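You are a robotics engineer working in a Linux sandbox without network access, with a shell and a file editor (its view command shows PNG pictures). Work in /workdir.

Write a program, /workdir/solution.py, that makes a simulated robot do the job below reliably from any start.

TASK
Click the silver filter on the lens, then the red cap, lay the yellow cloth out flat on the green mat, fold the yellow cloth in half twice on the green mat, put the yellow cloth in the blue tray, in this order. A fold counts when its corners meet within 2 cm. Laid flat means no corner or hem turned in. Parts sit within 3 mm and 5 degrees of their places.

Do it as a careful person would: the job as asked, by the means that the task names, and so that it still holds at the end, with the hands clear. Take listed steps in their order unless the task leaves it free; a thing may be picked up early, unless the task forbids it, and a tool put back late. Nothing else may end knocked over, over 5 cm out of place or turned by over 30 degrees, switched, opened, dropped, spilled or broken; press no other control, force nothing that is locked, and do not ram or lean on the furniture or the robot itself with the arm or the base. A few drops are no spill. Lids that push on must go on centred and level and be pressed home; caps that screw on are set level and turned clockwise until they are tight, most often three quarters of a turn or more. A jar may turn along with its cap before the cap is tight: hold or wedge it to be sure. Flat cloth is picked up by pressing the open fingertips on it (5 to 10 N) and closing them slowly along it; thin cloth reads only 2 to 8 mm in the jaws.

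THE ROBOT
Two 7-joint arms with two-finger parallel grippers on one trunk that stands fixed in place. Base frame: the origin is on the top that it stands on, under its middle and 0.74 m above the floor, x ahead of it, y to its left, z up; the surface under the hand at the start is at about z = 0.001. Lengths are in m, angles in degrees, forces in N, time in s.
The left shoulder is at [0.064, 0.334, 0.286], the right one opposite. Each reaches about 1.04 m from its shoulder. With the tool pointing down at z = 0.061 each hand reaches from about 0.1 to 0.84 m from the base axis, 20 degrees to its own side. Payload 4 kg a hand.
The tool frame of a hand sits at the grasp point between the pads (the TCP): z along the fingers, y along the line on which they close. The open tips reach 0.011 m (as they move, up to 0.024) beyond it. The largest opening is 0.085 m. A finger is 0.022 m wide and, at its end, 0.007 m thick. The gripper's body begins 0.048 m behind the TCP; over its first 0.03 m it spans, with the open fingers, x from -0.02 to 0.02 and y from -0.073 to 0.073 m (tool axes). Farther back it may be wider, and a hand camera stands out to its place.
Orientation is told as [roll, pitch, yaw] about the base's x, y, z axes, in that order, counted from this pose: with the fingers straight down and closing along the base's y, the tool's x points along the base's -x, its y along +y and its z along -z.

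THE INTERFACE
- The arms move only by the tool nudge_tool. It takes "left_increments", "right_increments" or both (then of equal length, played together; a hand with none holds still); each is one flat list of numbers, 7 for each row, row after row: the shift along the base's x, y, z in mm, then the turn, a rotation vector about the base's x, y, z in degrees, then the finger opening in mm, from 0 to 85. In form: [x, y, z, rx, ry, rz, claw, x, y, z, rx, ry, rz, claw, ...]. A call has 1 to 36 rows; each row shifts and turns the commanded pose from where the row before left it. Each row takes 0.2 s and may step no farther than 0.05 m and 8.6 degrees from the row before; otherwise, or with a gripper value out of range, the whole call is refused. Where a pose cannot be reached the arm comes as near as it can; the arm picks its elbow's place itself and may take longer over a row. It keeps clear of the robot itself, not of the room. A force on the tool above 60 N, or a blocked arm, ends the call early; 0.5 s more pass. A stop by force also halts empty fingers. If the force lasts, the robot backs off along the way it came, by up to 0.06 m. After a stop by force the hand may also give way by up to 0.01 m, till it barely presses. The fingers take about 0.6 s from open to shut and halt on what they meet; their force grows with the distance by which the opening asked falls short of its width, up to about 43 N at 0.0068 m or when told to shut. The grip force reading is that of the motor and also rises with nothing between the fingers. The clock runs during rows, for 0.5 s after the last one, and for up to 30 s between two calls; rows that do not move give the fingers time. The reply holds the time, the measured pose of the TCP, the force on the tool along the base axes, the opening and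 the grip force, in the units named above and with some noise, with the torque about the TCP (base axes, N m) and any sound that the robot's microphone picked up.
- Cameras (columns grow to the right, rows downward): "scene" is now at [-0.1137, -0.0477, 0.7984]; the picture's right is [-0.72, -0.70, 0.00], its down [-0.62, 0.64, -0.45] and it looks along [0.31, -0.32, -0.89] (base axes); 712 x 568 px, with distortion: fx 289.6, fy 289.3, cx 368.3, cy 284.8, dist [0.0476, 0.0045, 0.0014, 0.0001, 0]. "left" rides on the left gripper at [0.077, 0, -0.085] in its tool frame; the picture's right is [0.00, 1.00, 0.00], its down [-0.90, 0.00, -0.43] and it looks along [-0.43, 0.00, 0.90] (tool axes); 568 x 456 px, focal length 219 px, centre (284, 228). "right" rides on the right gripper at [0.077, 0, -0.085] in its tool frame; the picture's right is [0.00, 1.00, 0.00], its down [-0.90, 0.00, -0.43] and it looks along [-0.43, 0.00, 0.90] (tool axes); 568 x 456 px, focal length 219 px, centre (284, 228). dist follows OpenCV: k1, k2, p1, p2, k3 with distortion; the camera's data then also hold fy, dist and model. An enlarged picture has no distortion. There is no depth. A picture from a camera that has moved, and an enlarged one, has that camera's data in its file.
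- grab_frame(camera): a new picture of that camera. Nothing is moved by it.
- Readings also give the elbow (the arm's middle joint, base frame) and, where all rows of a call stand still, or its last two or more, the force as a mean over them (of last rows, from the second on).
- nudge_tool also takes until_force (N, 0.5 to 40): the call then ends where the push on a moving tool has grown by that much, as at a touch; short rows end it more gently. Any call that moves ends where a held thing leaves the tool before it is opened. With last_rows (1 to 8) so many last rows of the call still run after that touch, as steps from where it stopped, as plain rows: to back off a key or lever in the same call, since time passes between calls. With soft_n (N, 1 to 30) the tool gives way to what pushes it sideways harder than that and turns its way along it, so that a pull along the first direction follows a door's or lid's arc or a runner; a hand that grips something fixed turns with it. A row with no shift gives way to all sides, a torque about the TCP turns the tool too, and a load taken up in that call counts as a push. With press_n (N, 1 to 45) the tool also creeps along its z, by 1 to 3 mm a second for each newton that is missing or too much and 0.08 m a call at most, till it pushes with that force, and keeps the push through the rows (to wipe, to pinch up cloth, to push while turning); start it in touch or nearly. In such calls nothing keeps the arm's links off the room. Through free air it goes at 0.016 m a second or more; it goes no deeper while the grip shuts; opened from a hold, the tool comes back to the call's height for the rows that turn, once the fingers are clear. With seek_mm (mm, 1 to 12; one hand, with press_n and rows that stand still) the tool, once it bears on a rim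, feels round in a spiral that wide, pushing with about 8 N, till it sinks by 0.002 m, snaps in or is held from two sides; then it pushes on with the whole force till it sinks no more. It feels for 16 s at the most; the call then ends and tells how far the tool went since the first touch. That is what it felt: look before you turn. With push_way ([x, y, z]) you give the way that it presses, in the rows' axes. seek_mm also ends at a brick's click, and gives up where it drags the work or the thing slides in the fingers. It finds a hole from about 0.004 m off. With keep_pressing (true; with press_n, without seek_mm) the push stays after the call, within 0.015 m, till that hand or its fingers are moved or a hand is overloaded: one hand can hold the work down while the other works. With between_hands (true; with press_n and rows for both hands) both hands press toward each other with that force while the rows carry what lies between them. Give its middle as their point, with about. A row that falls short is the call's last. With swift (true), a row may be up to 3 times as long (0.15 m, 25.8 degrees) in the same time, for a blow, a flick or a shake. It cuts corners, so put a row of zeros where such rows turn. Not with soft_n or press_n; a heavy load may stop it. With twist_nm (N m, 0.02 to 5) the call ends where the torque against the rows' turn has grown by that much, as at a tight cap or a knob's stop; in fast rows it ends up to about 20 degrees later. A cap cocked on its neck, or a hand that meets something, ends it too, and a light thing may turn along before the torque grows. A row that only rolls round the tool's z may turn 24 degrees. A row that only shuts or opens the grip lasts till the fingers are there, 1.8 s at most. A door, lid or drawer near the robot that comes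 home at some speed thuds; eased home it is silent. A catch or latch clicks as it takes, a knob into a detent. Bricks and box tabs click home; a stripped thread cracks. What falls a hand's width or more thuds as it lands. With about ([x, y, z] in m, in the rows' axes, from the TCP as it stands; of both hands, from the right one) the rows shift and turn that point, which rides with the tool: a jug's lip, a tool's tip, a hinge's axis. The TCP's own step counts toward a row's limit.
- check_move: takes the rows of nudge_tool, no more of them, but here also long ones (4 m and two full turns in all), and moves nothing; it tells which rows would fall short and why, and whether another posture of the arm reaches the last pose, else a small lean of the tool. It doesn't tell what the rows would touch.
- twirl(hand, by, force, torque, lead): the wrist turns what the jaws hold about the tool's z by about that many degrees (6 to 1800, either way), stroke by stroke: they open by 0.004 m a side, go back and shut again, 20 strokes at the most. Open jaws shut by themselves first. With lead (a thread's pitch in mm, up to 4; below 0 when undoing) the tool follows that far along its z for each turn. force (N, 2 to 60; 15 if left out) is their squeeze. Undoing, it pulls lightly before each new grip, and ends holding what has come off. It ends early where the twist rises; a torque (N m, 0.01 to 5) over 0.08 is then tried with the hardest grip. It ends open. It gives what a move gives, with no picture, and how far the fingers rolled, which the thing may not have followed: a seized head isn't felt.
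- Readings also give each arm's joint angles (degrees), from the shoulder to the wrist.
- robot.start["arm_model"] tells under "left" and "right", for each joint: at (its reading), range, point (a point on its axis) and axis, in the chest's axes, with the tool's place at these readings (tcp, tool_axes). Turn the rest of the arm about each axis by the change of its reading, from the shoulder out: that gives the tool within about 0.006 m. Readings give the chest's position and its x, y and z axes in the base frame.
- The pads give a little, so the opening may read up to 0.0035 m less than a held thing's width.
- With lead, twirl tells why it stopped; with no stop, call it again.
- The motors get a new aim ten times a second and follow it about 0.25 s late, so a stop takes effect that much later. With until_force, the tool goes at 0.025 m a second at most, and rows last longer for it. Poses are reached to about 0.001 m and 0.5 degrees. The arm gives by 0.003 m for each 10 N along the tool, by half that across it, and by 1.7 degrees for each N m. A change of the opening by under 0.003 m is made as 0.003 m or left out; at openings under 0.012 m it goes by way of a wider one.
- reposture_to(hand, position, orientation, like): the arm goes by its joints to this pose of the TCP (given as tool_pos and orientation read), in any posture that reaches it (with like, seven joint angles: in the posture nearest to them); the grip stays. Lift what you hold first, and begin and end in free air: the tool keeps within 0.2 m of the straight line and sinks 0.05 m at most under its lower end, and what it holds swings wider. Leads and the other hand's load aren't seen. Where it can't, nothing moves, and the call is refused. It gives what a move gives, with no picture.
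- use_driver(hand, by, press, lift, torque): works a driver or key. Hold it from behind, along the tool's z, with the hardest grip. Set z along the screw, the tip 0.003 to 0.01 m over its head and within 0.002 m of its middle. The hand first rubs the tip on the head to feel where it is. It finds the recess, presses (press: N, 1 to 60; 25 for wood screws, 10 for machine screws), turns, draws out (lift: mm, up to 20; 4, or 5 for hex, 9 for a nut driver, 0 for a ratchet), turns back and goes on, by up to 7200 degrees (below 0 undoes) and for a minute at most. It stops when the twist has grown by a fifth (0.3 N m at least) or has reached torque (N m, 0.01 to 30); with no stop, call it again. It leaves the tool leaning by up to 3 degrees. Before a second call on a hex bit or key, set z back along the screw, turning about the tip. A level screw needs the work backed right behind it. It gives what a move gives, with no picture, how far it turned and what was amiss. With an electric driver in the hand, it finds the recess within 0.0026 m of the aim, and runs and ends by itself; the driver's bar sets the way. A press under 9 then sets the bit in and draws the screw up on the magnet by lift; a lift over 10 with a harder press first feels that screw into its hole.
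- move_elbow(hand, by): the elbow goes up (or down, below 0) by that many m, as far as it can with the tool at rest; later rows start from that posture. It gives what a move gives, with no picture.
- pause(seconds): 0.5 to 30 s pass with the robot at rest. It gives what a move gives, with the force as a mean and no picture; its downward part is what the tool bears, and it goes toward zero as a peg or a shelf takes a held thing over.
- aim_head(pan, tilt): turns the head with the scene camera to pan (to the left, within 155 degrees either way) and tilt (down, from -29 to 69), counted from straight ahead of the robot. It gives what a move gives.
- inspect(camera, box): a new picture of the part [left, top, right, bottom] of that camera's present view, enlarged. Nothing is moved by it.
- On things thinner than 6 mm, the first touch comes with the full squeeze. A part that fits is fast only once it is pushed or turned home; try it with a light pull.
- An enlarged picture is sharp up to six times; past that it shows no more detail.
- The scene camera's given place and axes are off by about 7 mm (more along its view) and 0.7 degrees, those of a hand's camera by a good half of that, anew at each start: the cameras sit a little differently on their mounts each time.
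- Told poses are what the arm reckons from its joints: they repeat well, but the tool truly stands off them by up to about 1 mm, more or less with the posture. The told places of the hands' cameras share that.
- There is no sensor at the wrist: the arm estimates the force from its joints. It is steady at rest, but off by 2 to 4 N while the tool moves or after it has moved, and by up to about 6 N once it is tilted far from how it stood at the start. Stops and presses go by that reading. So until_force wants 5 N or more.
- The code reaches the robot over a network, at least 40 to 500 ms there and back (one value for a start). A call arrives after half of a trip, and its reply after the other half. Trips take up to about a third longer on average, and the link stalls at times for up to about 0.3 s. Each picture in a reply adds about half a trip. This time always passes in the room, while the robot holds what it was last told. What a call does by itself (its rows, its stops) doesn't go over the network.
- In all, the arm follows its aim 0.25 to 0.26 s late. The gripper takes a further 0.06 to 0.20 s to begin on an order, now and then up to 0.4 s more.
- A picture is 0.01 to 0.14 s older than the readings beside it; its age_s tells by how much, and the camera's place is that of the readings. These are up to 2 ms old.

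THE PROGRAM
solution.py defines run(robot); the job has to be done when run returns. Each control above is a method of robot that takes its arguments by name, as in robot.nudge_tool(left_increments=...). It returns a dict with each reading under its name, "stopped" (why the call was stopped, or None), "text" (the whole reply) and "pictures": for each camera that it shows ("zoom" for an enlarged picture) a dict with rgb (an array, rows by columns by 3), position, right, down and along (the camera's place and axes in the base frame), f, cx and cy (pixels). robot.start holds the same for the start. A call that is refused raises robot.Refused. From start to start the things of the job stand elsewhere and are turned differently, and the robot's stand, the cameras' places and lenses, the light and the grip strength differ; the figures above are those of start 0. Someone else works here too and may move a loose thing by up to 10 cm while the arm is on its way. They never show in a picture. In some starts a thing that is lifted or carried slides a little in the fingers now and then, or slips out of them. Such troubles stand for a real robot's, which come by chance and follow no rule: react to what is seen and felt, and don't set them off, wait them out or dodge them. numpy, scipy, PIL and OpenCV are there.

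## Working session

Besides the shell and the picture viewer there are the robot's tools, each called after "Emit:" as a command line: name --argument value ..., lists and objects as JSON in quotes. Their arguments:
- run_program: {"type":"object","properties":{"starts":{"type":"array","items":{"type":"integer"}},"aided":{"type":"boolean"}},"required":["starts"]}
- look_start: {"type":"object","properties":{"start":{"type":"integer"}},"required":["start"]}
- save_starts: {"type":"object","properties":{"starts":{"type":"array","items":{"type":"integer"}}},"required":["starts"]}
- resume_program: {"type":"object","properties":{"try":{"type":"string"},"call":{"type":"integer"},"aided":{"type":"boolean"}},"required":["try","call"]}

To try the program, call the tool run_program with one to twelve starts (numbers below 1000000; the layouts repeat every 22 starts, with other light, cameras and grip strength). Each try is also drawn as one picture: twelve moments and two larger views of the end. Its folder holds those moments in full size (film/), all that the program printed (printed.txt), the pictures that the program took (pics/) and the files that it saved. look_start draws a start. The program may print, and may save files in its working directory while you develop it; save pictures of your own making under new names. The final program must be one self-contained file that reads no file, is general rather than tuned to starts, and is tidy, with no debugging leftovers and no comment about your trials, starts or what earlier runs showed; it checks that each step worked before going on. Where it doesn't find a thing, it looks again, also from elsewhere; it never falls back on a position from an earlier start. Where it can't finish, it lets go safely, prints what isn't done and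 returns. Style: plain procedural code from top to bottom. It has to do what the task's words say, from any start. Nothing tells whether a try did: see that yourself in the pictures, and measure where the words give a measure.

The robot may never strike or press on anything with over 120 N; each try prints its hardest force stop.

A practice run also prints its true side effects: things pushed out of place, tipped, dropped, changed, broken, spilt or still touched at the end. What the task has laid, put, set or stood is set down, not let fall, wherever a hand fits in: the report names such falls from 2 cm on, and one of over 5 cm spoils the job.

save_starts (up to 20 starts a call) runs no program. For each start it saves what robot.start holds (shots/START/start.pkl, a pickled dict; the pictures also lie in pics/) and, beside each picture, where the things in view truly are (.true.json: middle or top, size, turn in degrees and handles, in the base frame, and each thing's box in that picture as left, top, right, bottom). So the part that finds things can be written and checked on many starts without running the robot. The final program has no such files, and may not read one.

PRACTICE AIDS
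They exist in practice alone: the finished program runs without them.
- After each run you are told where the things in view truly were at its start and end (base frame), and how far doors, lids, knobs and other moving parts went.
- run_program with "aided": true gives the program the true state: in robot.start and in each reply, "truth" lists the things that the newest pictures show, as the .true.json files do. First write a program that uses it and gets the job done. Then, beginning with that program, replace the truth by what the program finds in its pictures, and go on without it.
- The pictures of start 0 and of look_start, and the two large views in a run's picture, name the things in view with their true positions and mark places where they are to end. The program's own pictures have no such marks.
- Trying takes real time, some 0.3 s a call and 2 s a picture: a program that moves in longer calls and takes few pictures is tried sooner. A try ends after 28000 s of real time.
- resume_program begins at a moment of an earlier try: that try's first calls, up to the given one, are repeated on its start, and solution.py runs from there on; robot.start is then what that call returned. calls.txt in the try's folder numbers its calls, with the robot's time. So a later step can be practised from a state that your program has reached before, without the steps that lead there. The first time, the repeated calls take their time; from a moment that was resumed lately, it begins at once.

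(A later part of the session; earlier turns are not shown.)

```bash
cd /workdir; wc -l src/*; cat src/e_cloth.py
```

```text
  185 src/a_motion.py
  182 src/b_camera.py
  328 src/c_parts.py
  176 src/d_cloth_vision.py
  398 src/e_cloth.py
   67 src/f_main.py
 1336 total


# ---------------------------------------------------------------- holding the cloth

VARIANT = 'T'
LAYER = 0.85      # the cloth's thickness under the fingertips, in mm
NO_WAY = np.zeros(2)


def surroundings():
    """What the hands must not meet while they work on the mat and over the tray."""
    points = bench['clutter']
    points = points[(outside(bench['mat'], points[:, :2]) > 0.02) & (outside(bench['tray'], points[:, :2]) > 0.02)]
    stack = column([*bench['lens'], 0], [*bench['lens'], STACK_TOP['cap']], 0.025)
    behind_tray = bench['tray'][1] + np.sign(bench['tray'][1] - bench['mat'][1]) * (bench['tray'][4] / 2 + 0.03)
    wall = np.mgrid[-0.2:0.6:0.015, 0:1, 0:0.6:0.015].reshape(3, -1).T + [0, behind_tray, 0]
    return cKDTree(np.vstack([robot_surfaces(), points, stack, wall]))


def plan_pinches(spots, later=()):
    """A cost and poses for pinching at each hand's spot: a place, the way that the jaws close, and its slack in degrees.

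    `later` lists goals, as for `guide`, whose yaws count from these poses."""
    obstacles = surroundings()
    options = {}
    for hand, (place, inward, slack) in spots.items():
        found = []
        for off in np.arange(-slack, slack + 1, 10):
            for yaw in (heading(inward) + off + 90, heading(inward) + off - 90):
                poses = [wound(hand, [*place, 0.002, yaw, *(lean * unit(yaw))]) for lean in range(-36, 37, 3)]
                costs = [crowding(hand, [pose, at_height(pose, 0.1)], obstacles) + (length(pose[4:]) / 20) ** 2 for pose in poses]
                best = np.argmin(costs)
                extra = (off / 30) ** 2 + ((poses[best][3] - azimuth(hand, poses[best]) - 180) / 180) ** 8
                for goal in later:
                    wanted = {hand: np.array([*goal[hand][:3], poses[best][3] + goal[hand][3], 0, 0])}
                    there = eased(wanted, wanted, obstacles)[hand]
                    extra += crowding(hand, [there], obstacles) + (length(there - wanted[hand]) / 30) ** 2
                found += [(costs[i] + extra, poses[i]) for i in range(best % 2, len(poses), 2)]
        options[hand] = sorted(found, key=lambda option: option[0])[:20]
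    choices = [dict(zip(spots, choice)) for choice in product(*options.values())]
    plans = [{hand: pose for hand, (_, pose) in choice.items()} for choice in choices]
    costs = [sum(cost for cost, _ in choice.values()) + 3 * np.sum(strains(plan, obstacles) ** 2) for choice, plan in zip(choices, plans)]
    return min(costs), plans[np.argmin(costs)]


def hem_spot(outline, place, across, bite):
    """The spot for taking all layers of the hem at this place: `bite` inside it, the way that `across` leads."""
    offsets = outline - place
    under_fingers = (np.abs(offsets @ unit(heading(across) + 90)) < 0.012) & (np.abs(offsets @ across) < 0.04)
    return place + (min(offsets[under_fingers] @ across, default=0) + bite) * across, across, 0


def jaw_way(pose, inward, width, layers=0):
    """Poses that shut the jaws step by step on the pose, the inner finger standing still on the cloth.

    The hand tilts so that the outer finger scrapes along the mat, under the lowest layer."""
    widths = [*np.linspace(width, 12, int(np.ceil((width - 12) / 7)) + 1), 0]
    tilts = np.degrees(np.arcsin(layers * LAYER / (np.maximum(widths, 12) + 7)))
    return [gripping(pose + [*(-inward * width / 2000), -tip_shortfall(width), 0, *(tilt * inward)], width)
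            for width, tilt in zip(widths, tilts)]


def holds_cloth(hand, least=0.001):
    return opening[hand] == 0 and least < readings[hand + '_gripper_width'] < 0.025


def apart(poses):
    """The poses, drawn away from each other if the hands would be close."""
    if len(poses) < 2:
        return poses
    between = (poses['left'] - poses['right'])[:2]
    extra = max(0.3 - length(between), 0) / 2 * direction(between)
    return {'right': shifted(poses['right'], -extra), 'left': shifted(poses['left'], extra)}


def hover(poses):
    """Brings the hands over their poses, and makes sure that the cloth still lies as it did."""
    for hand in HANDS:
        if hand not in poses or hand == 'left' and len(poses) == 2:
            park(hand)
    high = apart({hand: backed_off(pose, 0.17) for hand, pose in poses.items()})
    for hand, pose in eased(high, high, surroundings()).items():
        rise(hand)
        swing(hand, pose)
    move({hand: [gripping(backed_off(pose, 0.07), 48)] for hand, pose in poses.items()})
    if cloth_has_moved():
        raise Trouble('the cloth has been moved')


def pinch(poses, inwards, width, layers=1):
    """Presses the open fingertips on the cloth and closes them along it; a hand that misses tries again, harder."""
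    hover(poses)
    hands = list(poses)
    for attempt in range(3):
        ways = {hand: jaw_way(shifted(poses[hand], z=0.002 + 0.001 * layers), inwards[hand], width, layers) for hand in hands}
        move({hand: [way[0] + [0, 0, z, 0, 0, 0, 0] for z in (0.03, 0.012, 0.006, 0)] for hand, way in ways.items()})
        move({hand: way[:1] * 3 + way + way[-1:] for hand, way in ways.items()},
             press_n=8 + layers + 2 * attempt, push_way=[0, 0, -1])
        hands = [hand for hand in hands if not holds_cloth(hand, 0.0018)]
        if not hands:
            return
        let_go({hand: inwards[hand] for hand in hands}, width, 0.02, press_n=4, push_way=[0, 0, -1])
    raise Trouble('the fingers did not catch the cloth')


def let_go(inwards, width=46, lift=0.08, **options):
    ways = {hand: jaw_way(where(hand), inward, width)[::-1] for hand, inward in inwards.items()}
    move({hand: way[:1] * 3 + way + way[-1:] for hand, way in ways.items()}, **options)
    guide([{hand: shifted(where(hand), z=lift)[:4] for hand in inwards}], 0.04)


def guide(goals, step=0.016, **options):
    """Takes the hands through the goals: for each hand its fingertips' place, its yaw and, if given, its opening."""
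    obstacles = surroundings()
    poses = {hand: where(hand) for hand in goals[0]}
    last, ways = dict(poses), {hand: [] for hand in poses}
    for goal in goals:
        ends = {hand: np.array([*goal[hand][:4], 0, 0], float) for hand in goal}
        count = int(max(length((ends[hand] - last[hand])[:3]) for hand in goal) / 0.06) + 1
        for part in np.arange(1, count + 1) / count:
            wanted = {hand: (last[hand] + part * (ends[hand] - last[hand])) * [1, 1, 1, 1, 0, 0] for hand in goal}
            poses = eased(wanted, poses, obstacles)
            for hand in ways:
                ways[hand].append(np.append(poses[hand], goal[hand][4:]))
        last = ends
    return move(ways, step, **options)


def carry(goals, step=0.016, **options):
    if not (guide(goals, step, **options) or options) or not all(holds_cloth(hand) for hand in goals[0]):
        raise Trouble('the cloth has slipped from the fingers')


def abreast(middle, z, half, yaws, *width):
    """A goal for both hands, the left one `half` from the middle and the right one opposite."""
    return {hand: [*(middle + sign * half), z, yaws[hand], *width] for hand, sign in zip(HANDS, (-1, 1))}


def held_line():
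    """The middle between the hands, the way from there to the left one, and their yaws."""
    right, left = (where(hand) for hand in HANDS)
    return (right[:2] + left[:2]) / 2, (left[:2] - right[:2]) / 2, {'right': right[3], 'left': left[3]}


def clear_hands():
    """Both hands rise, and the left one draws back toward its side."""
    poses = {hand: at_height(where(hand), max(where(hand)[2], 0.18)) for hand in HANDS}
    aside = {'right': poses['right'], 'left': shifted(poses['left'], (0, np.clip(0.1 - poses['left'][1], 0, 0.15)))}
    guide([{hand: pose[:4] for hand, pose in goal.items()} for goal in (poses, aside)], 0.04)


def put_cloth_down():
    """After a mishap: the hands set down what they still hold, from high up on a slant, so that it does not heap."""
    holding = [hand for hand in HANDS if holds_cloth(hand)]
    if holding and where(holding[0])[2] > 0.09:
        middle, half, yaws = held_line()
        across = unit(heading(half) + 90)
        to_centre = np.array([bench['far'] - SIDE / 2, bench['lane']]) - middle
        guide([abreast(middle + (across @ to_centre + np.copysign(0.12, across @ to_centre)) * across, 0.04, half, yaws)])
    if holding:
        move({hand: [at_height(where(hand), 0.015)] for hand in holding}, 0.02, until_force=10)
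    move({hand: [gripping(where(hand), max(opening[hand], 40))] for hand in HANDS})
    clear_hands()


# ---------------------------------------------------------------- laying the cloth flat

NEAREST = 0.074      # how near to the camera mast the cloth can hang
# The held hem's way, as distance ahead and height: the cloth comes to hang free, and the mat combs its other hem forward.
COMBING = [(-0.15, 0.2), (0, 0.34), (-0.005, 0.29), (-0.09, 0.247), (-0.233, 0.17)]


def choose_workplace():
    """Where the cloth is to lie: its far hem, and its middle along y, straight ahead of what stands on the mat."""
    mat = bench['mat']
    lane = min((0.0, FOOT['right'][1], FOOT['left'][1]), key=lambda y: abs(y - mat[1]))
    edge = mat[0] + mat[3] / 2
    room = (mat[4] - SIDE) / 2 - 0.03
    away = np.sign(mat[1] - bench['lens'][1])
    lane = away * max(away * lane, away * bench['lens'][1] + SIDE / 2 + 0.08)
    bench.update(lane=np.clip(lane, mat[1] - room, mat[1] + room), far=np.clip(NEAREST + SIDE, edge - 0.02, edge - 0.005))


def tip_pairs(outline, spent):
    """Pairs of tips for the right and the left hand, those first that look most like the ends of one hem.

    With each comes whether it is the clean far hem of a cloth that lies well open. Pairs near `spent` places rank lower."""
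    pairs = []
    for right, left in permutations(tips_of(outline), 2):
        across = left[0] - right[0]
        turn, span = wrapped(90 - heading(across)), length(across)
        if span > 0.16 and abs(turn) < 100:
            far = area_of(outline) > 0.55 and abs(turn) < 45 and unit(-turn) @ (right[0] - outline.mean(axis=0)) > 0.06
            ready = far and 0.315 < span < 0.365 and all(
                tip[3] and abs(wrapped(heading(tip[1]) + turn - way)) < 22 for tip, way in ((right, 135), (left, 225)))
            cost = (((span - 0.34) / (0.03 if span > 0.34 else 0.05)) ** 2 + (turn / 70) ** 2 - 4 * far - 3 * ready
                    + sum((max(tip[2] - 90, 0) / 17) ** 2 - 3 * tip[3] for tip in (right, left))
                    + 4 * max(sum(np.linalg.norm(places - [right[0], left[0]], axis=1).max() < 0.09 for places in spent) - 1, 0))
            pairs.append((cost, {'right': right, 'left': left}, ready))
    return [pair[1:] for pair in sorted(pairs, key=lambda pair: pair[0])]


def grip_at(hand, outline, tip, toward):
    """How the hand takes the cloth at a tip: a clean corner by the hem that leads `toward` the other hand, else from above.

    Gives the spot, and how much of the hem the grip gives up."""
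    place, inward, _, clean = tip
    along, across = sorted((unit(heading(inward) + bend) for bend in (45, -45)), key=lambda hem: -hem @ toward)
    grips = [(hem_spot(outline, place + 0.028 * along, across, 0.032), 0.028)] if clean else []
    grips += [((place + 0.036 * inward, inward, 0), 0.02)] if VARIANT == 'T' else []
    grips += [((place + depth * inward, inward, 40), 0.7 * depth + 0.002) for depth in (0.038, 0.07, 0.095)]
    return next((grip for grip in grips if plan_pinches({hand: grip[0]})[0] < 4), grips[-1])


def hem_ways(spots):
    """The way into the cloth for each hand that takes a hem; a spot with slack is pinched from above."""
    return {hand: NO_WAY if slack else inward for hand, (_, inward, slack) in spots.items()}


def squared(angle, line):
    """The angle, turned by the least amount that lays it along a line of this heading."""
    return angle + wrapped(2 * (line - angle)) / 2


def lay_along(track, outline, tips):
    """Takes the cloth at two tips, stretches it and carries it through the track's x and z; tells whether they were in reach."""
    across = direction(tips['left'][0] - tips['right'][0])
    spots, turns, taut = {}, {}, SIDE
    for hand, sign in zip(HANDS, (1, -1)):
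        spots[hand], inset = grip_at(hand, outline, tips[hand], sign * across)
        turns[hand] = wrapped(90 - squared(heading(across), heading(spots[hand][1]) + 90))
        taut -= inset

    def goals(width, yaws):
        return [abreast(np.array([x, bench['lane']]), z, np.array([0, width / 2]), yaws) for x, z in track]

    cost, poses = plan_pinches(spots, goals(taut, turns)[1::len(track) - 2])
    if cost > 20:
        return False
    pinch(poses, hem_ways(spots), 44)
    middle, half, yaws = held_line()
    carry([abreast(middle, 0.08, half, yaws)])
    if length(half) < taut / 2:
        carry([abreast(middle, 0.08, direction(half) * taut / 2, yaws)], 0.003, until_force=7)
    carry(goals(2 * length(held_line()[1]) - 0.004, {hand: squared(yaws[hand] + turns[hand], 90) for hand in HANDS}))
    return True


def open_further(outline, spent, laid_out, from_above):
    """Lifts the cloth by two tips till it hangs free and lays it down again; tells whether it was laid out for good.

    A cloth that is ready for it, and was not just laid out, is laid away from the robot. Else it is laid toward the robot,
    on a way that is shallow at first, so that the mat combs the two free corners out to the far side."""
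    far, near = bench['far'], max(bench['far'] - SIDE, NEAREST)
    away = [(0.3, 0.3), (near, 0.36), (near, 0.335), (far - 0.045, 0.04), (far - 0.025, 0.012), (far - 0.025, 0.005)]
    toward = [(far + 0.015 + ahead, z) for ahead, z in COMBING] + [(max(far - 0.315, 0.125), 0.015)]
    for tips, ready in tip_pairs(outline, spent[-7:])[:6]:
        if from_above and not ready:
            tips = {hand: (*tip[:3], False) for hand, tip in tips.items()}
        spent.append(np.array([tips[hand][0] for hand in HANDS]))
        if ready and not laid_out and lay_along(away, outline, tips):
            spent.clear()
            let_go(dict.fromkeys(HANDS, unit(180)))
            return True
        if lay_along(toward, outline, tips):
            spent[-1:] = [np.array([where(hand)[:2] for hand in HANDS])] * 2
            let_go(dict.fromkeys(HANDS, NO_WAY), 48, press_n=4, push_way=[0, 0, -1])
            return False
        spent.pop()
    return untwist(outline)


def untwist(outline):
    """One hand lifts the cloth by a tip till it hangs free, and draws it across the mat."""
    away = np.sign(bench['mat'][1] - bench['lens'][1])
    hand = min(HANDS, key=lambda hand: abs(bench['mat'][1] + 0.15 * away - FOOT[hand][1]))
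    for tip in sorted(tips_of(outline), key=lambda tip: tip[2] - 40 * tip[3]):
        spots = {hand: grip_at(hand, outline, tip, tip[1])[0]}
        cost, poses = plan_pinches(spots)
        if cost < 10:
            pinch(poses, hem_ways(spots), 44)
            start = where(hand)
            track = [(0, 0.48), (-0.17, 0.48), (-0.17, 0.43), (-0.04, 0.35), (0.14, 0.21), (0.22, 0.015)]
            goals = [at_height(start, 0.1)[:4]]
            for aside, z in track:
                pose = placed(at_height(start, z), (bench['far'] - 0.17, bench['mat'][1] + away * aside))
                goals.append([*pose[:3], azimuth(hand, pose) + np.clip(start[3] - azimuth(hand, start), 60, 300)])
            carry([{hand: goal} for goal in goals], 0.02)
            let_go({hand: NO_WAY}, 48, press_n=4, push_way=[0, 0, -1])
            return False
    raise Trouble("the cloth's corners are out of reach")


# ---------------------------------------------------------------- folding

def follow(origin, way, steps):
    """Goals that take the held hem, square to `way`, through steps of distance ahead, height and, if given, opening."""
    _, half, yaws = held_line()
    half = length(half) * direction(half - (half @ way) * way)
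    yaws = {hand: squared(yaw, heading(half)) for hand, yaw in yaws.items()}
    return [abreast(origin + ahead * way, z, half, yaws, *width) for ahead, z, *width in steps]


def fold_back(origin, way, span, overhang, again):
    """With the free half laid out toward `origin`: lays the held hem back over it, corner on corner, and pats it down.

    `overhang` is how far the held hem will reach beyond the fingers; `again` is the way to lay the free half anew."""
    across = unit(squared(heading(held_line()[1]), heading(way) + 90))
    for tries_left in reversed(range(4)):
        carry(follow(origin, way, [(-0.225, 0.135), (-0.15, 0.105)]))
        (right, right_flaw), (left, left_flaw) = (see_corner(hand, origin + sign * span / 2 * across, way + sign * across)
                                                  for hand, sign in zip(HANDS, (-1, 1)))
        hem = left - right
        flaw = max(right_flaw, left_flaw, span - length(hem), abs(hem @ way) / 2)
        if flaw < 0.02 - 0.002 * tries_left or not tries_left:
            break
        carry(follow(origin, way, again))

    way = direction(way - (way @ direction(hem)) * direction(hem))
    landing = right + hem / 2 - overhang * way
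    carry(follow(landing, way, [(-0.07, 0.085), (-0.015, 0.03), (0, 0.016)]))
    let_go(dict.fromkeys(HANDS, -way), lift=0.025)
    guide(follow(landing, way, [(0.012, z, 6) for z in (0.035, 0.035, 0.035, 0.016, 0.004, 0.004, 0.04)]), 0.006)
    clear_hands()


def fold_once(outline):
    """Lifts the cloth by its far hem, lays the free half down with its hem at the far side, and the held half back over it."""
    origin = np.array([min(bench['far'] - 0.005, 0.445), bench['lane']])
    right, left = quadrangle(outline)[1:3]
    tips = {hand: (corner, unit(heading(left - right) + bend), 90, True) for hand, corner, bend in zip(HANDS, (right, left), (45, 135))}
    if not lay_along([(origin[0] + ahead, z) for ahead, z in COMBING], outline, tips):
        raise Trouble("the cloth's corners are out of reach")
    fold_back(origin, unit(0), SIDE, 0.024, [(-0.1, 0.3)] + COMBING[1:])


def fold_again(outline):
    """Folds the strip by its end away from the tray. The other end is rolled over on the mat, so that its layers do not part."""
    side = np.sign(bench['lane'] - bench['tray'][1])
    near, far = quadrangle(outline)[[3, 2] if side > 0 else [0, 1]]
    origin, span, along = (near + far) / 2, length(far - near), direction(far - near)
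    way = side * unit(heading(along) + 90)
    spots = {hand: hem_spot(outline, origin + sign * 0.06 * along, -way, 0.046) for hand, sign in zip(HANDS, (-1, 1))}
    cost, poses = plan_pinches(spots)
    if cost > 40:
        raise Trouble("the cloth's corners are out of reach")
    pinch(poses, hem_ways(spots), 54, 2)
    rolling = [(0.06, 0.293), (-0.015, 0.295), (-0.1, 0.278), (-0.25, 0.18)]
    carry(follow(origin, way, [(-0.08, 0.03), (-0.15, 0.2)] + rolling))
    fold_back(origin, way, span, 0.03, [(-0.13, 0.345), (-0.1, 0.3)] + rolling)


# ---------------------------------------------------------------- into the tray

def drag_track(start, pointing, tray, hand):
    """Goals that draw the folded cloth by a corner along a diagonal of the tray; the hand turns as the cloth does."""
    toward = np.sign(tray[1] - start[1])
    if tray[0] + 0.18 < bench['far']:
        way = [(0.13, -0.13), (-0.069, 0.069)]
    else:      # No room beyond the tray: the cloth comes in from the near side.
        way = [(-0.1, -0.16), (-0.1, -0.05), (0.056, 0.078)]
    corners = [start] + [tray[:2] + x * unit(tray[2]) + toward * y * unit(tray[2] + 90) for x, y in way]
    end = corners[-1]
    goals, turn, tail = [], 0.0, start - 0.155 * pointing
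    for place in np.vstack([np.linspace(a, b, int(length(b - a) / 0.04) + 2)[1:] for a, b in zip(corners, corners[1:])]):
        turn += wrapped(heading(place - tail) - heading(pointing))
        pointing = direction(place - tail)
        tail = place - 0.155 * pointing
        goals.append({hand: [*place, min(0.055, 0.02 + length(place - start) / 5, 0.012 + length(place - end) * 0.6), turn]})
    return goals


def lies_in_tray():
    tray, pic = see_tray()
    outline = cloth_outline([pic], tray[:2], TRAY_RIM_Z)
    return outline is not None and outside(tray, outline).max() < 0.002


def into_tray(outline):
    """Pinches the tip where the two folds cross and draws the cloth over the rim, so that its layers stay on each other."""
    tray = see_tray()[0]
    hand = min(HANDS, key=lambda hand: abs(length(tray[:2] - FOOT[hand]) - 0.55))
    tip, *beside = quadrangle(outline)[[0, 1, 3] if tray[1] < bench['lane'] else [3, 2, 0]]
    inward = direction(sum(direction(corner - tip) for corner in beside))
    place = tip + 0.024 * inward
    goals = drag_track(place, -inward, tray, hand)
    cost, poses = plan_pinches({hand: (place, unit(heading(inward) + 90), 0)}, goals[2::4] + goals[-1:])
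    if cost > 40:
        raise Trouble('the cloth or the tray is out of reach')
    pinch(poses, {hand: NO_WAY}, 85)
    if length(where(other(hand))[:2] - tray[:2]) < 0.3:
        swing(other(hand), PARKED[other(hand)] + [0.29, 0, 0.12, 0, 30, 0])
    yaw = where(hand)[3]
    carry([{hand: [*goal[hand][:3], yaw + goal[hand][3]]} for goal in goals], 0.02)
    # The fingers let go, and pat the tip's ridge flat.
    x, y, _, yaw = where(hand)[:4]
    steps = [(3, 0), (3, 12), (3, 30), (50, 30), (50, 6), (50, 6), (50, 6), (5, 6), (60, 6)]
    guide([{hand: [x, y, TRAY_FLOOR_Z + z / 1000, yaw, width]} for z, width in steps], 0.009)
```

```bash
cd /workdir; cat src/a_motion.py src/d_cloth_vision.py src/f_main.py
```

```text
"""Click the filter and the cap on the lens, lay the cloth flat, fold it twice and put it in the tray.

A hand's pose is [x, y, z, yaw, lean x, lean y]: the place of the shut fingertips, the turn about the
vertical (0: closing along y) and the way that the fingers lean from straight down, in degrees.
"""
from itertools import permutations, product

import cv2
import numpy as np
from scipy.optimize import least_squares
from scipy.spatial import cKDTree
from scipy.spatial.transform import Rotation

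HANDS = ('right', 'left')
FOOT = {'right': np.array([0.06, -0.33]), 'left': np.array([0.06, 0.33])}
SHOULDER_Z, UPPER_ARM, FOREARM, WRIST_TO_TIP, TCP_TO_TIP = 0.286, 0.421, 0.314, 0.334, 0.024
DOWN = np.diag([-1.0, 1.0, -1.0])
UP = np.array([0.0, 0.0, 1.0])

robot = None
readings = {}
opening = {}


class Trouble(Exception):
    """A step went wrong."""


# ---------------------------------------------------------------- geometry

def unit(degrees):
    return np.array([np.cos(np.radians(degrees)), np.sin(np.radians(degrees))])


def heading(v):
    return float(np.degrees(np.arctan2(v[1], v[0])))


def length(v):
    return float(np.linalg.norm(v))


def direction(v):
    return np.asarray(v, float) / max(length(v), 1e-9)


def wrapped(degrees):
    return (degrees + 180) % 360 - 180


def other(hand):
    return HANDS[1 - HANDS.index(hand)]


def tool_axes(pose):
    lean, spin = (cv2.Rodrigues(np.radians(turn))[0] for turn in ([pose[5], -pose[4], 0.0], [0.0, 0.0, pose[3]]))
    return lean @ spin @ DOWN


def shifted(pose, xy=(0, 0), z=0.0):
    return pose + [xy[0], xy[1], z, 0, 0, 0]


def at_height(pose, z):
    return shifted(pose, z=z - pose[2])


def tip_shortfall(width):
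    """How much higher the fingertips stand at this opening (mm) than when shut, in m."""
    return 0.057 * (0.9947 - np.sqrt(1 - ((width / 2 - 5.86) / 57) ** 2))


# ---------------------------------------------------------------- the arms

def arm_points(hand, pose):
    """Shoulder, elbow and wrist for this pose with the elbow up, and by how much it overtaxes the joints."""
    fingers = tool_axes(pose)[:, 2]
    shoulder = np.array([*FOOT[hand], SHOULDER_Z])
    wrist = pose[:3] - WRIST_TO_TIP * fingers
    span = length(wrist - shoulder)
    along = (wrist - shoulder) / span
    reach = np.clip((UPPER_ARM ** 2 - FOREARM ** 2 + span ** 2) / (2 * span), 0, UPPER_ARM)
    elbow = shoulder + reach * along + np.sqrt(UPPER_ARM ** 2 - reach ** 2) * direction(UP - along[2] * along)
    bend = np.degrees(np.arccos(np.clip(direction(wrist - elbow) @ fingers, -1, 1)))
    spin = pose[3] - heading(along)
    excess = np.maximum([(0.254 - span) / 0.004, (span - 0.71) / 0.002, (bend - 108) / 2,
                         (0.17 - length((wrist - shoulder)[:2])) / 0.005, (abs(spin - 180) - 170) / 1.5], 0)
    return shoulder, elbow, wrist, excess


def azimuth(hand, pose):
    return heading(pose[:2] - WRIST_TO_TIP * tool_axes(pose)[:2, 2] - FOOT[hand])


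def wound(hand, pose):
    """The same pose with its yaw counted within the travel of the last joint."""
    pose = np.array(pose, float)
    pose[3] -= 360 * np.floor((pose[3] - azimuth(hand, pose)) / 360)
    return pose


def where(hand):
    axes = Rotation.from_euler('xyz', readings[hand + '_orientation'], degrees=True).as_matrix() @ DOWN
    fingers = axes[:, 2]
    lean = direction(fingers[:2]) * np.degrees(np.arccos(np.clip(-fingers[2], -1, 1)))
    pose = np.array([*(np.array(readings[hand + '_tool_pos']) + TCP_TO_TIP * fingers), 0, *lean])
    spin = tool_axes(pose).T @ axes
    last_joint = readings[hand + '_joint angles'][6] * (1 if hand == 'right' else -1)
    about = azimuth(hand, pose) + 180 + last_joint
    pose[3] = about + wrapped(heading([spin[1, 1], spin[0, 1]]) - about)
    return pose


def note(reply):
    readings.update(reply)
    return reply


def rows_through(ways, step, turn=8.0):
    """Rows that take the hands in step through their lists of poses; a seventh number sets the opening."""
    last = {hand: where(hand) for hand in ways}
    grip = dict(opening)
    rows = {hand: [] for hand in ways}
    for goals in zip(*ways.values()):
        count = 1
        for hand, goal in zip(ways, goals):
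            change = goal[:6] - last[hand]
            swing = np.hypot(change[3], 1.2 * length(change[4:]))
            count = max(count, np.ceil(length(change[:3]) / step), np.ceil(swing / turn))
        for hand, goal in zip(ways, goals):
            grip[hand] = goal[6] if len(goal) > 6 else grip[hand]
            poses = np.linspace(last[hand], goal[:6], int(count) + 1)
            for a, b in zip(poses, poses[1:]):
                before, after = tool_axes(a), tool_axes(b)
                shift = b[:3] - a[:3] - TCP_TO_TIP * (after - before)[:, 2]
                spin = Rotation.from_matrix(after @ before.T).as_rotvec(degrees=True)
                rows[hand].append([*(1000 * shift), *spin, grip[hand]])
            last[hand] = goal[:6]
    return rows


def keep_elbow_up(hand):
    if length(readings[hand + '_elbow'] - arm_points(hand, where(hand))[1]) > 0.08:
        note(robot.move_elbow(hand=hand, by=0.3))


def play(rows, **options):
    """Runs the rows; tells whether they all ran. In free moves the elbows, which tend to drift, are set right on the way."""
    count = len(next(iter(rows.values())))
    for part in np.array_split(np.arange(count), np.ceil(count / (36 if options else 14))):
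        reply = note(robot.nudge_tool(**{hand + '_increments': np.array(rows[hand], float)[part].ravel().tolist() for hand in rows},
                                      **options))
        opening.update({hand: rows[hand][part[-1]][6] for hand in rows})
        if reply['stopped'] or 'out of reach' in reply['text']:
            return False
        for hand in rows if count > 8 and not options else ():
            keep_elbow_up(hand)
    return True


def move(ways, step=0.04, **options):
    return play(rows_through(ways, step), **options)


def gripping(pose, width):
    return np.append(pose[:6], width)


def elbow_up_joints(hand, pose):
    shoulder, elbow, wrist, _ = arm_points(hand, pose)
    turn = azimuth(hand, pose)
    upper, fore, fingers = (np.degrees(np.arctan2(v[:2] @ unit(turn), v[2])) % 360
                            for v in (elbow - shoulder, wrist - elbow, tool_axes(pose)[:, 2]))
    sign = 1 if hand == 'right' else -1
    spin = np.clip(pose[3] - turn - 180, -172, 172)
    return [float(v) for v in (sign * turn, wrapped(upper), 0, wrapped(fore - upper), 0, fingers - fore, sign * spin)]


def swing(hand, pose):
    """Through free air to the pose, with the elbow up."""
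    axes = tool_axes(pose)
    note(robot.reposture_to(hand=hand, position=[float(v) for v in pose[:3] - TCP_TO_TIP * axes[:, 2]],
                            orientation=[float(v) for v in Rotation.from_matrix(axes @ DOWN).as_euler('xyz', True)],
                            like=elbow_up_joints(hand, pose)))
    keep_elbow_up(hand)


# ---------------------------------------------------------------- seeing the cloth and the tray

SIDE = 0.35
CELL = 0.001
TRAY_FLOOR_Z, TRAY_RIM_Z = 0.004, 0.028


def top_view(pics, middle, half, z):
    """A map of the level z, each cell from the picture that looks down on it most steeply."""
    points = grid(middle, half, CELL, z)
    slants = [np.where(in_view(pic, points), np.linalg.norm(points[..., :2] - pic['position'][:2], axis=2), np.inf)
              for pic in pics]
    views = np.array([sample(pic, points) for pic in pics])
    view = np.take_along_axis(views, np.argmin(slants, axis=0)[None, ..., None], axis=0)[0]
    return points, view * np.isfinite(np.min(slants, axis=0))[..., None]


def cloth_outline(pics, middle, z=0.004):
    """Points along the edge of the cloth, a millimetre apart and anticlockwise, or None."""
    points, view = top_view(pics, middle, 0.55, z)
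    on_wood = np.minimum(*(outside(bench[name], points[..., :2]) for name in ('mat', 'tray'))) > 0
    glare = on_wood & (view[..., 2] > 0.62 * view[..., 1])
    mask = cv2.morphologyEx(cleaned(is_yellow(view) & ~glare, 3), cv2.MORPH_CLOSE, np.ones((5, 5), np.uint8))
    contours = cv2.findContours(mask, cv2.RETR_EXTERNAL, cv2.CHAIN_APPROX_NONE)[0]
    contour = max(contours, key=cv2.contourArea, default=None)
    if contour is None or cv2.contourArea(contour) * CELL ** 2 < 0.004:
        return None
    edge = points[contour[::-1, 0, 1], contour[::-1, 0, 0], :2]
    run = np.concatenate([[0], np.cumsum(np.linalg.norm(np.diff(edge, axis=0), axis=1))])
    return np.column_stack([np.interp(np.arange(0, run[-1], 0.001), run, values) for values in edge.T])


def area_of(outline):
    """As a share of the whole cloth."""
    return cv2.contourArea(np.float32(outline)) / SIDE ** 2


def bends(outline, reach):
    """At each point of the outline: the heading into the cloth and the angle, between points `reach` mm to each side."""
    ahead, behind = (np.degrees(np.arctan2(*(np.roll(outline, shift, axis=0) - outline).T[::-1])) for shift in (-reach, reach))
    angles = (behind - ahead) % 360
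    return ahead + angles / 2, angles


def is_smooth(corner, way):
    """Whether the last look at the cloth shows no fold or wrinkle just inside this corner; `way` is its heading."""
    a, b = np.mgrid[0.012:0.066:CELL, 0.012:0.066:CELL][..., None]
    points = np.dstack([corner + a * unit(way - 45) + b * unit(way + 45), np.full_like(a, 0.004)])
    pic = min(bench['views'], key=lambda pic: length(pic['position'][:2] - corner) - in_view(pic, points).all())
    shade = np.log(cv2.GaussianBlur(sum(channels(sample(pic, points))[:2]), (0, 0), 2))
    return np.percentile(np.hypot(*np.gradient(shade)), 93) < 0.01


def tips_of(outline):
    """The outline's pointed places, each with the way into the cloth, its angle and whether it is a clean corner.

    A square tip may also be a fold's end, unless it is smooth or lies at the far side of a cloth that is well open."""
    (ways, angles), (wide_ways, wide_angles) = bends(outline, 30), bends(outline, 75)
    sharpest = np.min([np.roll(angles, shift) for shift in range(-20, 21)], axis=0)
    square = (np.abs(angles - 92) < 22) & (np.abs(wide_angles - 92) < 20) & (np.abs(wrapped(ways - wide_ways)) < 12)
    far = (area_of(outline) > 0.7) & (outline[:, 0] > outline[:, 0].mean() + 0.06)
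    return [(outline[i], unit(wide_ways[i] if square[i] else ways[i]), angles[i],
             square[i] and (far[i] or is_smooth(outline[i], wide_ways[i])))
            for i in np.nonzero((angles == sharpest) & (angles < 140))[0]]


def corner_of(outline, outward):
    return outline[np.argmax(outline @ outward)]


def quadrangle(outline):
    """The four corners of a cloth that lies square: near right, far right, far left, near left."""
    turn = rectangle_around(outline)[2]
    return np.array([corner_of(outline, unit(turn + angle)) for angle in (225, 315, 45, 135)])


def look_down(x, y):
    """A picture of the bench round this place, taken from the side of the robot's middle."""
    side = 1 if y < 0.15 else -1
    y += 0.12 * side
    hand = 'left' if y > 0 else 'right'
    park(other(hand))
    return overhead(hand, (x, y), 180 - 90 * side)


def see_cloth():
    lane = bench['lane']
    bench['scene'] = picture('scene')
    pics = bench['views'] = [look_down(0.3, lane + y) for y in (0.05, -0.18)]
    outline = cloth_outline(pics, (0.3, lane))
    if outline is None or outline[:, 1].max() > lane + 0.22:
        pics.append(look_down(0.3, lane + 0.26))
    if outline is None or outline[:, 1].min() < lane - 0.3:
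        pics.append(look_down(0.3, lane - 0.4))
    outline = cloth_outline(pics, (0.3, lane)) if len(pics) > 2 else outline
    if outline is None:
        raise Trouble('the cloth is not in view')
    return outline


def cloth_has_moved():
    """Whether, since the last look at the cloth, it has both left some of the mat and covered some."""
    before, now = bench['scene']['rgb'], picture('scene')['rgb']
    return min(cleaned(is_yellow(a) & is_green(b) & ~is_yellow(b), 3).sum() for a, b in ((before, now), (now, before))) > 45


def see_corner(hand, near, outward):
    """The cloth's corner that points this way, as the hand's camera sees it from where it is, and by how much it is amiss.

    That is how far off the corner of a lower layer peeps out, or a whole side if the corner is turned in."""
    outline = cloth_outline([picture(hand, [*near, 0], 1.5)], near)
    nearby = np.zeros(0) if outline is None else np.linalg.norm(outline - near, axis=1) < 0.09
    if not nearby.any():
        raise Trouble('the cloth is not where it should be')
    corner = corner_of(outline[nearby], outward)
    gaps = np.linalg.norm(outline - corner, axis=1)
    pointed = (bends(outline, 6)[1] < 125) & (gaps < 0.05)
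    return corner, gaps[pointed].max(initial=0) if is_whole(outline, corner, heading(outward) - 45) else SIDE


def is_whole(outline, corner, turn):
    """Whether this corner is pointed, with nothing missing along its two hems; `turn` is the heading of either."""
    gaps = np.linalg.norm(outline - corner, axis=1)
    nearby = outline[gaps < 0.05] - corner
    missing = sum(min((nearby @ unit(turn + angle + side)).max() for side in (0, 180)) for angle in (0, 90))
    return missing < 0.024 and bends(outline, 14)[1][gaps < 0.012].min() < 127


def lies_flat(outline, slack):
    """Whether the whole cloth shows, on the mat; `slack` is the share by which waves may shorten it."""
    corners = quadrangle(outline)
    sides = np.linalg.norm(corners - np.roll(corners, 1, axis=0), axis=1)
    return (area_of(outline) > 1 - slack and sides.min() > SIDE - 0.026 and outside(bench['mat'], outline).max() < 0.006
            and all(is_whole(outline, corner, rectangle_around(outline)[2]) for corner in corners))


def lies_folded(outline, times):
    """Whether the outline is that of the cloth in two or four even layers."""
    corners = quadrangle(outline)
    sides = np.linalg.norm(corners - np.roll(corners, -1, axis=0), axis=1)
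    wanted = np.tile([SIDE / 2, SIDE / times], 2)
    return np.abs(sides - wanted).max() < 0.018 and abs(area_of(outline) * 2 ** times - 1.02) < 0.1


def tray_in(pics, near, within):
    """The rectangle of the tray's rim, or None."""
    points = grid(near, within, 0.002, TRAY_RIM_Z)
    blue = largest_part(cleaned(np.any([is_blue(sample(pic, points)) for pic in pics], axis=0), 3))
    tray = rectangle_around(points[blue > 0][:, :2]) if blue.sum() > 1500 else None
    return tray if tray is not None and 0.2 < tray[3:].min() and tray[3:].max() < 0.32 else None


def find_tray():
    """Where the tray stands, roughly; it is sought beside the mat too."""
    mat = bench['mat']
    tray = tray_in(bench['pics'], mat[:2], 0.75)
    for side in (-1, 1):
        if tray is None:
            tray = tray_in([look_down(0.28, mat[1] + side * 0.4)], mat[:2], 0.75)
    if tray is None:
        raise Trouble('the blue tray is not in view')
    return tray


def see_tray():
    """The tray, from right above it, and that picture."""
    for _ in range(3):
        near = bench['tray'][:2]
        pic = look_down(max(near[0], 0.24), near[1])
        tray = tray_in([pic], near, 0.3)
        bench['tray'] = find_tray() if tray is None else tray
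        if tray is not None and length(tray[:2] - near) < 0.04:
            return tray, pic
    raise Trouble('the blue tray is not in view')


# ---------------------------------------------------------------- the job

def fit_part(name):
    shunned = []
    for tries_left in reversed(range(7)):
        try:
            return click_on(name, shunned)
        except (Trouble, robot.Refused):
            if not tries_left:
                raise
            for hand in HANDS:
                rise(hand)
            survey()


def put_cloth_away(left_to_do):
    """Looks at the cloth and does what comes next, till it lies folded in the tray."""
    bench['tray'] = find_tray()
    choose_workplace()
    folds, laid_out = 0, False       # what the cloth should have had done to it by now
    spent, tangled = [], 0
    for round_ in range(24):
        try:
            outline = see_cloth()
            if folds == 2 and lies_folded(outline, 2):
                left_to_do[:] = STEPS[4:]
                into_tray(outline)
                if lies_in_tray():
                    return
            elif folds and lies_folded(outline, 1):
                folds = 2
                fold_again(outline)
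            elif lies_flat(outline, 0.035 + 0.002 * round_):
                left_to_do[:], folds, laid_out = STEPS[3:], 1, False
                fold_once(outline)
            else:
                left_to_do[:], folds = STEPS[2:], 0
                tangled = tangled + 1 if area_of(outline) < 0.4 else 0
                laid_out = untwist(outline) if tangled % 4 == 2 else open_further(outline, spent, laid_out, round_ % 3 == 0)
        except (Trouble, robot.Refused):
            laid_out = False
            put_cloth_down()
    raise Trouble('too many tries with the cloth')


STEPS = ['click the filter on the lens', 'click the cap on', 'lay the cloth flat', 'fold the cloth twice',
         'put the cloth in the tray']


def run(the_robot):
    global robot
    robot = the_robot
    note(robot.start)
    opening.update(dict.fromkeys(HANDS, 85))
    left_to_do = list(STEPS)
    try:
        survey()
        for name in ('filter', 'cap'):
            fit_part(name)
            left_to_do.pop(0)
        put_cloth_away(left_to_do)
    except (Trouble, robot.Refused) as trouble:
        print(f'Stopped, as {trouble}. Not done: {"; ".join(left_to_do)}.')
    for hand in HANDS:
        rise(hand)
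```

```bash
cd /workdir; cat src/b_camera.py; ls dev; cat dev/q42.py dev/mk.sh; ls | head -50
```

```text
# ---------------------------------------------------------------- cameras

MAT_Z = 0.002
mounts = {name: np.zeros(6) for name in ('scene',) + HANDS}


def picture(name, aim=None, zoom=1.0):
    """A new picture of a camera, enlarged round the point `aim` if one is given."""
    if aim is None:
        return dict(robot.grab_frame(camera=name)['pictures'][name], name=name)
    pose = where(name)
    axes = tool_axes(pose)
    x, y, z = axes.T @ (np.asarray(aim) - pose[:3]) + [-0.077, 0, 0.085 + TCP_TO_TIP]
    size = np.array([568, 456])
    middle = size / 2 + 219 * np.array([y, -0.9 * x - 0.43 * z]) / max(0.9 * z - 0.43 * x, 0.01)
    corner = np.clip(middle - size / zoom / 2, 0, size - size / zoom)
    box = [int(v) for v in (*corner, *(corner + size / zoom))]
    return dict(robot.inspect(camera=name, box=box)['pictures']['zoom'], name=name)


def camera_pose(pic, mount=None):
    """Place and axes of the camera, corrected for how it really sits on its mount."""
    mount = mounts[pic['name']] if mount is None else mount
    axes = np.column_stack([pic['right'], pic['down'], pic['along']])
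    return pic['position'] + axes @ mount[:3], axes @ Rotation.from_rotvec(mount[3:]).as_matrix()


def radial_stretch(pic, flat):
    k1, k2 = pic.get('dist', (0, 0))[:2]
    r2 = np.sum(flat ** 2, axis=-1, keepdims=True)
    return 1 + k1 * r2 + k2 * r2 ** 2


def to_pixels(pic, points):
    place, axes = camera_pose(pic)
    seen = (np.asarray(points) - place) @ axes
    flat = np.clip(seen[..., :2] / np.maximum(seen[..., 2:], 1e-3), -3, 3)
    return flat * radial_stretch(pic, flat) * pic['f'] + [pic['cx'], pic['cy']] - 0.5


def to_plane(pic, pixels, z, mount=None):
    """Where the rays of these pixels meet the level plane at height z."""
    bent = (np.asarray(pixels) + 0.5 - [pic['cx'], pic['cy']]) / pic['f']
    flat = bent
    for _ in range(5 if 'dist' in pic else 0):
        flat = bent / radial_stretch(pic, flat)
    place, axes = camera_pose(pic, mount)
    rays = flat @ axes[:, :2].T + axes[:, 2]
    return place[:2] + rays[..., :2] * (z - place[2]) / np.minimum(rays[..., 2:], -1e-3)


def sample(pic, points, image=None):
    """Colours (or another image's values) at a grid of points; black where the picture ends."""
    pixels = to_pixels(pic, points).astype(np.float32)
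    return cv2.remap(pic['rgb'] if image is None else image, pixels[..., 0], pixels[..., 1], cv2.INTER_LINEAR)


def in_view(pic, points):
    """Whether the points lie in the picture, clear of the camera's own open gripper."""
    pixels = to_pixels(pic, points)
    inside = np.all((pixels > 1) & (pixels < np.array(pic['rgb'].shape[1::-1]) - 2), axis=-1)
    sideways, downward = np.moveaxis((pixels - [pic['cx'], pic['cy']]) / pic['f'], -1, 0)
    return inside & ((pic['name'] == 'scene') | (downward < np.where(np.abs(sideways) < 0.34, 0.66, 0.15)))


def grid(middle, half, cell, z):
    """Points of a level square; a cell's [column, row] counts along [x, y]."""
    steps = np.arange(-round(half / cell), round(half / cell) + 1) * cell
    x, y = np.meshgrid(middle[0] + steps, middle[1] + steps)
    return np.dstack([x, y, np.full_like(x, z)])


def channels(rgb):
    return [channel.astype(np.float32) + 1 for channel in np.moveaxis(rgb, -1, 0)]


def is_green(rgb):
    r, g, b = channels(rgb)
    return (g > 1.12 * r) & (g > 1.04 * b) & (g > 35)


def is_yellow(rgb):
    r, g, b = channels(rgb)
    glaring = (g > 215) & (r > 0.88 * g) & (g - b > 0.8 * (r - b)) & (b < 0.82 * g)
    return glaring | (2 * g - r - b > 0.2 * g) & (r > 0.93 * g) & (b < 0.66 * g) & (g > 25)


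def is_blue(rgb):
    r, g, b = channels(rgb)
    return (b > 1.45 * r) & (b > 1.15 * g) & (b > 35)


def is_red(rgb):
    r, g, b = channels(rgb)
    return (r > 1.6 * g) & (g < 1.28 * b) & (r > 90)


def is_wood(rgb):
    r, g, b = channels(rgb)
    return (r > 1.1 * g) & (r < 1.6 * g) & (g > 1.12 * b) & (2 * g - r - b < 0.18 * g) & (r > 70)


def is_bare(rgb):
    return is_wood(rgb) | is_green(rgb) | is_yellow(rgb)


def cleaned(mask, size):
    return cv2.morphologyEx(mask.astype(np.uint8), cv2.MORPH_OPEN, np.ones((size, size), np.uint8))


def largest_part(mask):
    count, labels, stats, _ = cv2.connectedComponentsWithStats(mask)
    return (labels == 1 + np.argmax(stats[1:, cv2.CC_STAT_AREA])).astype(np.uint8) if count > 1 else mask


# ---------------------------------------------------------------- mat, tray and the cameras' mounts

def rectangle_around(points):
    """The smallest rectangle round the points: [x, y, turn within 45 degrees, length along x, along y]."""
    (x, y), (a, b), turn = cv2.minAreaRect(np.float32(points))
    quarters = round(turn / 90)
    return np.array([x, y, turn - 90 * quarters, *((b, a) if quarters % 2 else (a, b))])


def outside(rectangle, points):
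    """How far the points lie outside the rectangle; negative inside."""
    offset = np.asarray(points) - rectangle[:2]
    along = np.abs(offset @ unit(rectangle[2])) - rectangle[3] / 2
    across = np.abs(offset @ unit(rectangle[2] + 90)) - rectangle[4] / 2
    return np.maximum(along, across)


def rough_mat(pics):
    points = grid((0.25, 0), 1.0, 0.004, MAT_Z)
    views = [sample(pic, points) for pic in pics]
    green = cleaned(np.any([is_green(view) for view in views], axis=0), 7)
    yellow = cleaned(np.any([is_yellow(view) for view in views], axis=0), 7)
    green &= largest_part(cv2.dilate(green | yellow, np.ones((9, 9), np.uint8)))
    return rectangle_around(points[green > 0][:, :2]) if green.sum() > 4000 else None


def mat_edge_pixels(pic):
    """Pixels, to a fraction, at which the green of the mat meets the wood."""
    rgb = cv2.GaussianBlur(pic['rgb'], (0, 0), 0.8)
    r, g, b = channels(rgb)
    greenness = g - r
    green, wood = cleaned(is_green(rgb), 3) > 0, cleaned(is_wood(rgb), 3) > 0
    found = []
    for step in ((0, 1), (0, -1), (1, 0), (-1, 0)):
        def ahead(image, count):
            return np.roll(image, (-count * step[0], -count * step[1]), axis=(0, 1))
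        level = (ahead(greenness, -3) + ahead(greenness, 4)) / 2
        here, there = greenness - level, ahead(greenness, 1) - level
        edge = ahead(green, -3) & ahead(wood, 4) & (here >= 0) & (there < 0)
        rows, columns = np.nonzero(edge[5:-5, 5:-5])
        part = (here / np.maximum(here - there, 1e-3))[rows + 5, columns + 5]
        found.append(np.column_stack([columns + 5 + step[1] * part, rows + 5 + step[0] * part]))
    return np.vstack(found)[::3]


def calibrate(pics, mat):
    """Finds the mounts, and the mat, for which all pictures agree on the mat's edges."""
    edges = [mat_edge_pixels(pic) for pic in pics]
    spread = np.concatenate([[0.007] * 3 + [0.012] * 3] + [[0.004] * 3 + [0.007] * 3] * 2)

    def misses(values, pic, pixels):
        mount = values[5:].reshape(3, 6)[list(mounts).index(pic['name'])]
        return outside(values[:5], to_plane(pic, pixels, MAT_Z, mount))

    values = np.concatenate([mat, *mounts.values()])
    for gate in (0.04, 0.012, 0.003):
        kept = [(pic, edge[np.abs(misses(values, pic, edge)) < gate]) for pic, edge in zip(pics, edges)]

        def errors(values):
            edge_errors = [misses(values, pic, edge) * (0.3 if 'dist' in pic else 1) for pic, edge in kept]
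            return np.concatenate(edge_errors + [0.001 * values[5:] / spread])
        scale = np.concatenate([[0.005, 0.005, 1, 0.005, 0.005], spread])
        values = least_squares(errors, values, loss='soft_l1', f_scale=gate / 4, x_scale=scale, max_nfev=15).x
    mounts.update(zip(mounts, values[5:].reshape(3, 6)))
    return values[:5]
base.py
c1.py
c2.py
dbg.py
ds.py
e1.py
e10.py
e11.py
e12.py
e13.py
e14.py
e15.py
e16.py
e17.py
e18.py
e19.py
e2.py
e20.py
e21.py
e22.py
e3.py
e4.py
e5.py
e6.py
e7.py
e8.py
e9.py
e_cloth_v1.py
e_cloth_v2.py
e_flip64.py
ev.py
ev2.py
ev3.py
f1.py
f1b.py
fs.py
fs1.py
kin.py
last.sh
lay.py
lg.py
load.py
lowv.py
m1.py
m2.py
m3.py
map.py
mk.sh
mock.py
mont.py
outl.py
p1.py
p2.py
p3.py
p4.py
q1.py
q10.py
q11.py
q12.py
q13.py
q14.py
q15.py
q16.py
q17.py
q18.py
q19.py
q2.py
q20.py
q21.py
q22.py
q23.py
q24.py
q25.py
q26.py
q27.py
q28.py
q29.py
q3.py
q30.py
q31.py
q32.py
q33.py
q34.py
q35.py
q36.py
q37.py
q38.py
q39.py
q4.py
q40.py
q41.py
q42.py
q43.py
q5.py
q6.py
q7.py
q8.py
q9.py
show.sh
src_v1
src_v3
src_v4
src_v5
src_v6
st.py
states.py
t1.py
t10.py
t11.py
t12.py
t13.py
t14.py
t15.py
t2.py
t20.py
t21.py
t22.py
t23.py
t3.py
t4.py
t5.py
t6.py
t7.py
t8.py
t9.py
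tv.py
v.py
z.sh
zs.sh
import builtins, sys
def print(*a, **k):
    with open('log.txt', 'a') as f: builtins.print(*a, **k, file=f)
_let_go = let_go
def let_go(inw, *a, **k):
    f = sys._getframe(2); L = f.f_locals
    if f.f_code.co_name == 'fold_back':
        tcs('landed')
        print('  HANDS', str([mm(where(h)[:2]) for h in HANDS] + [mm(L[h]) for h in HANDS] + [mm(L['way'])]).replace(' ', ''), [round(1e4 * readings[h + '_gripper_width']) for h in HANDS], 'tries', 4 - L['tries_left'])
    _let_go(inw, *a, **k)
_clear = clear_hands
def clear_hands():
    f = sys._getframe(1); L = f.f_locals
    if f.f_code.co_name == 'fold_back' and L['span'] < 0.3: [picture(h, [*L[h], 0], 2) for h in HANDS]
    _clear()
_see_corner = see_corner
def see_corner(hand, near, outward):
    c, f = _see_corner(hand, near, outward)
    out = '%s%d' % (hand[0], min(1000 * f, 99))
    if hand == 'left' and length(np.subtract(*[where(h)[:2] for h in HANDS])) < 0.2:
        t = truth(robot.grab_frame(camera='scene'))
        if t:
            C = np.array(t['own_corners']); C = C[np.argsort(C[:, 2])[:2]]; out += '=%d' % (1000 * length(C[0] - C[1]))
    print('  FLAW', out)
    return c, f
_up = keep_elbow_up
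def keep_elbow_up(hand):
    d = length(readings[hand + '_elbow'] - arm_points(hand, where(hand))[1])
    _up(hand)
    if d > 0.08 and sys._getframe(1).f_code.co_name == 'play': print('  ELBOW %s%d>%d' % (hand[0], 100 * d, 100 * length(readings[hand + '_elbow'] - arm_points(hand, where(hand))[1])))
def run(r):
    begin(r); watch_cloth(LIMIT)
    _l = lies_in_tray
    def l(): print('  1 lies_in_tray', _l()); return True
    globals()['lies_in_tray'] = l
    _f = lies_folded
    def lf(o, n):
        ok = _f(o, n)
        if n == 2 and not ok and area_of(o) < 0.35: print('  rejected'); return True
        return ok
    globals()['lies_folded'] = lf
    try:
        survey(); bench['lens'] = find_part('lens', bench['pics'])
        TAB = {(356, -72): 'T', (224, -127): 'T', (150, -25): 'T', (247, -45): 'T', (316, -112): 'T', (221, -414): 'T'}
        globals()['VARIANT'] = 'T' if min(length(1000 * bench['lens'] - k) for k in TAB) < 7 else 'F'; print(VARIANT)
        put_cloth_away([])
    except KeyError: print('LIMIT')
    tcs('end')
#!/bin/bash
# mk.sh [experiment [run whose state is embedded]] : builds solution.py
cd /workdir
if [ -z "$1" ]; then cat src/*.py > solution.py; else cat src/*.py dev/dbg.py dev/$1.py > solution.py; fi
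if [ -n "$2" ]; then python3 -c "
import zlib,base64,glob
print('STATE =', base64.b64encode(zlib.compress(open(glob.glob('runs/$2/**/state.pkl', recursive=True)[0],'rb').read())))" >> solution.py; fi
if [ -n "$3" ]; then echo "$3" >> solution.py; fi
python3 -m py_compile solution.py
__pycache__
dev
my
pics
runs
shots
solution.py
src
start0
```

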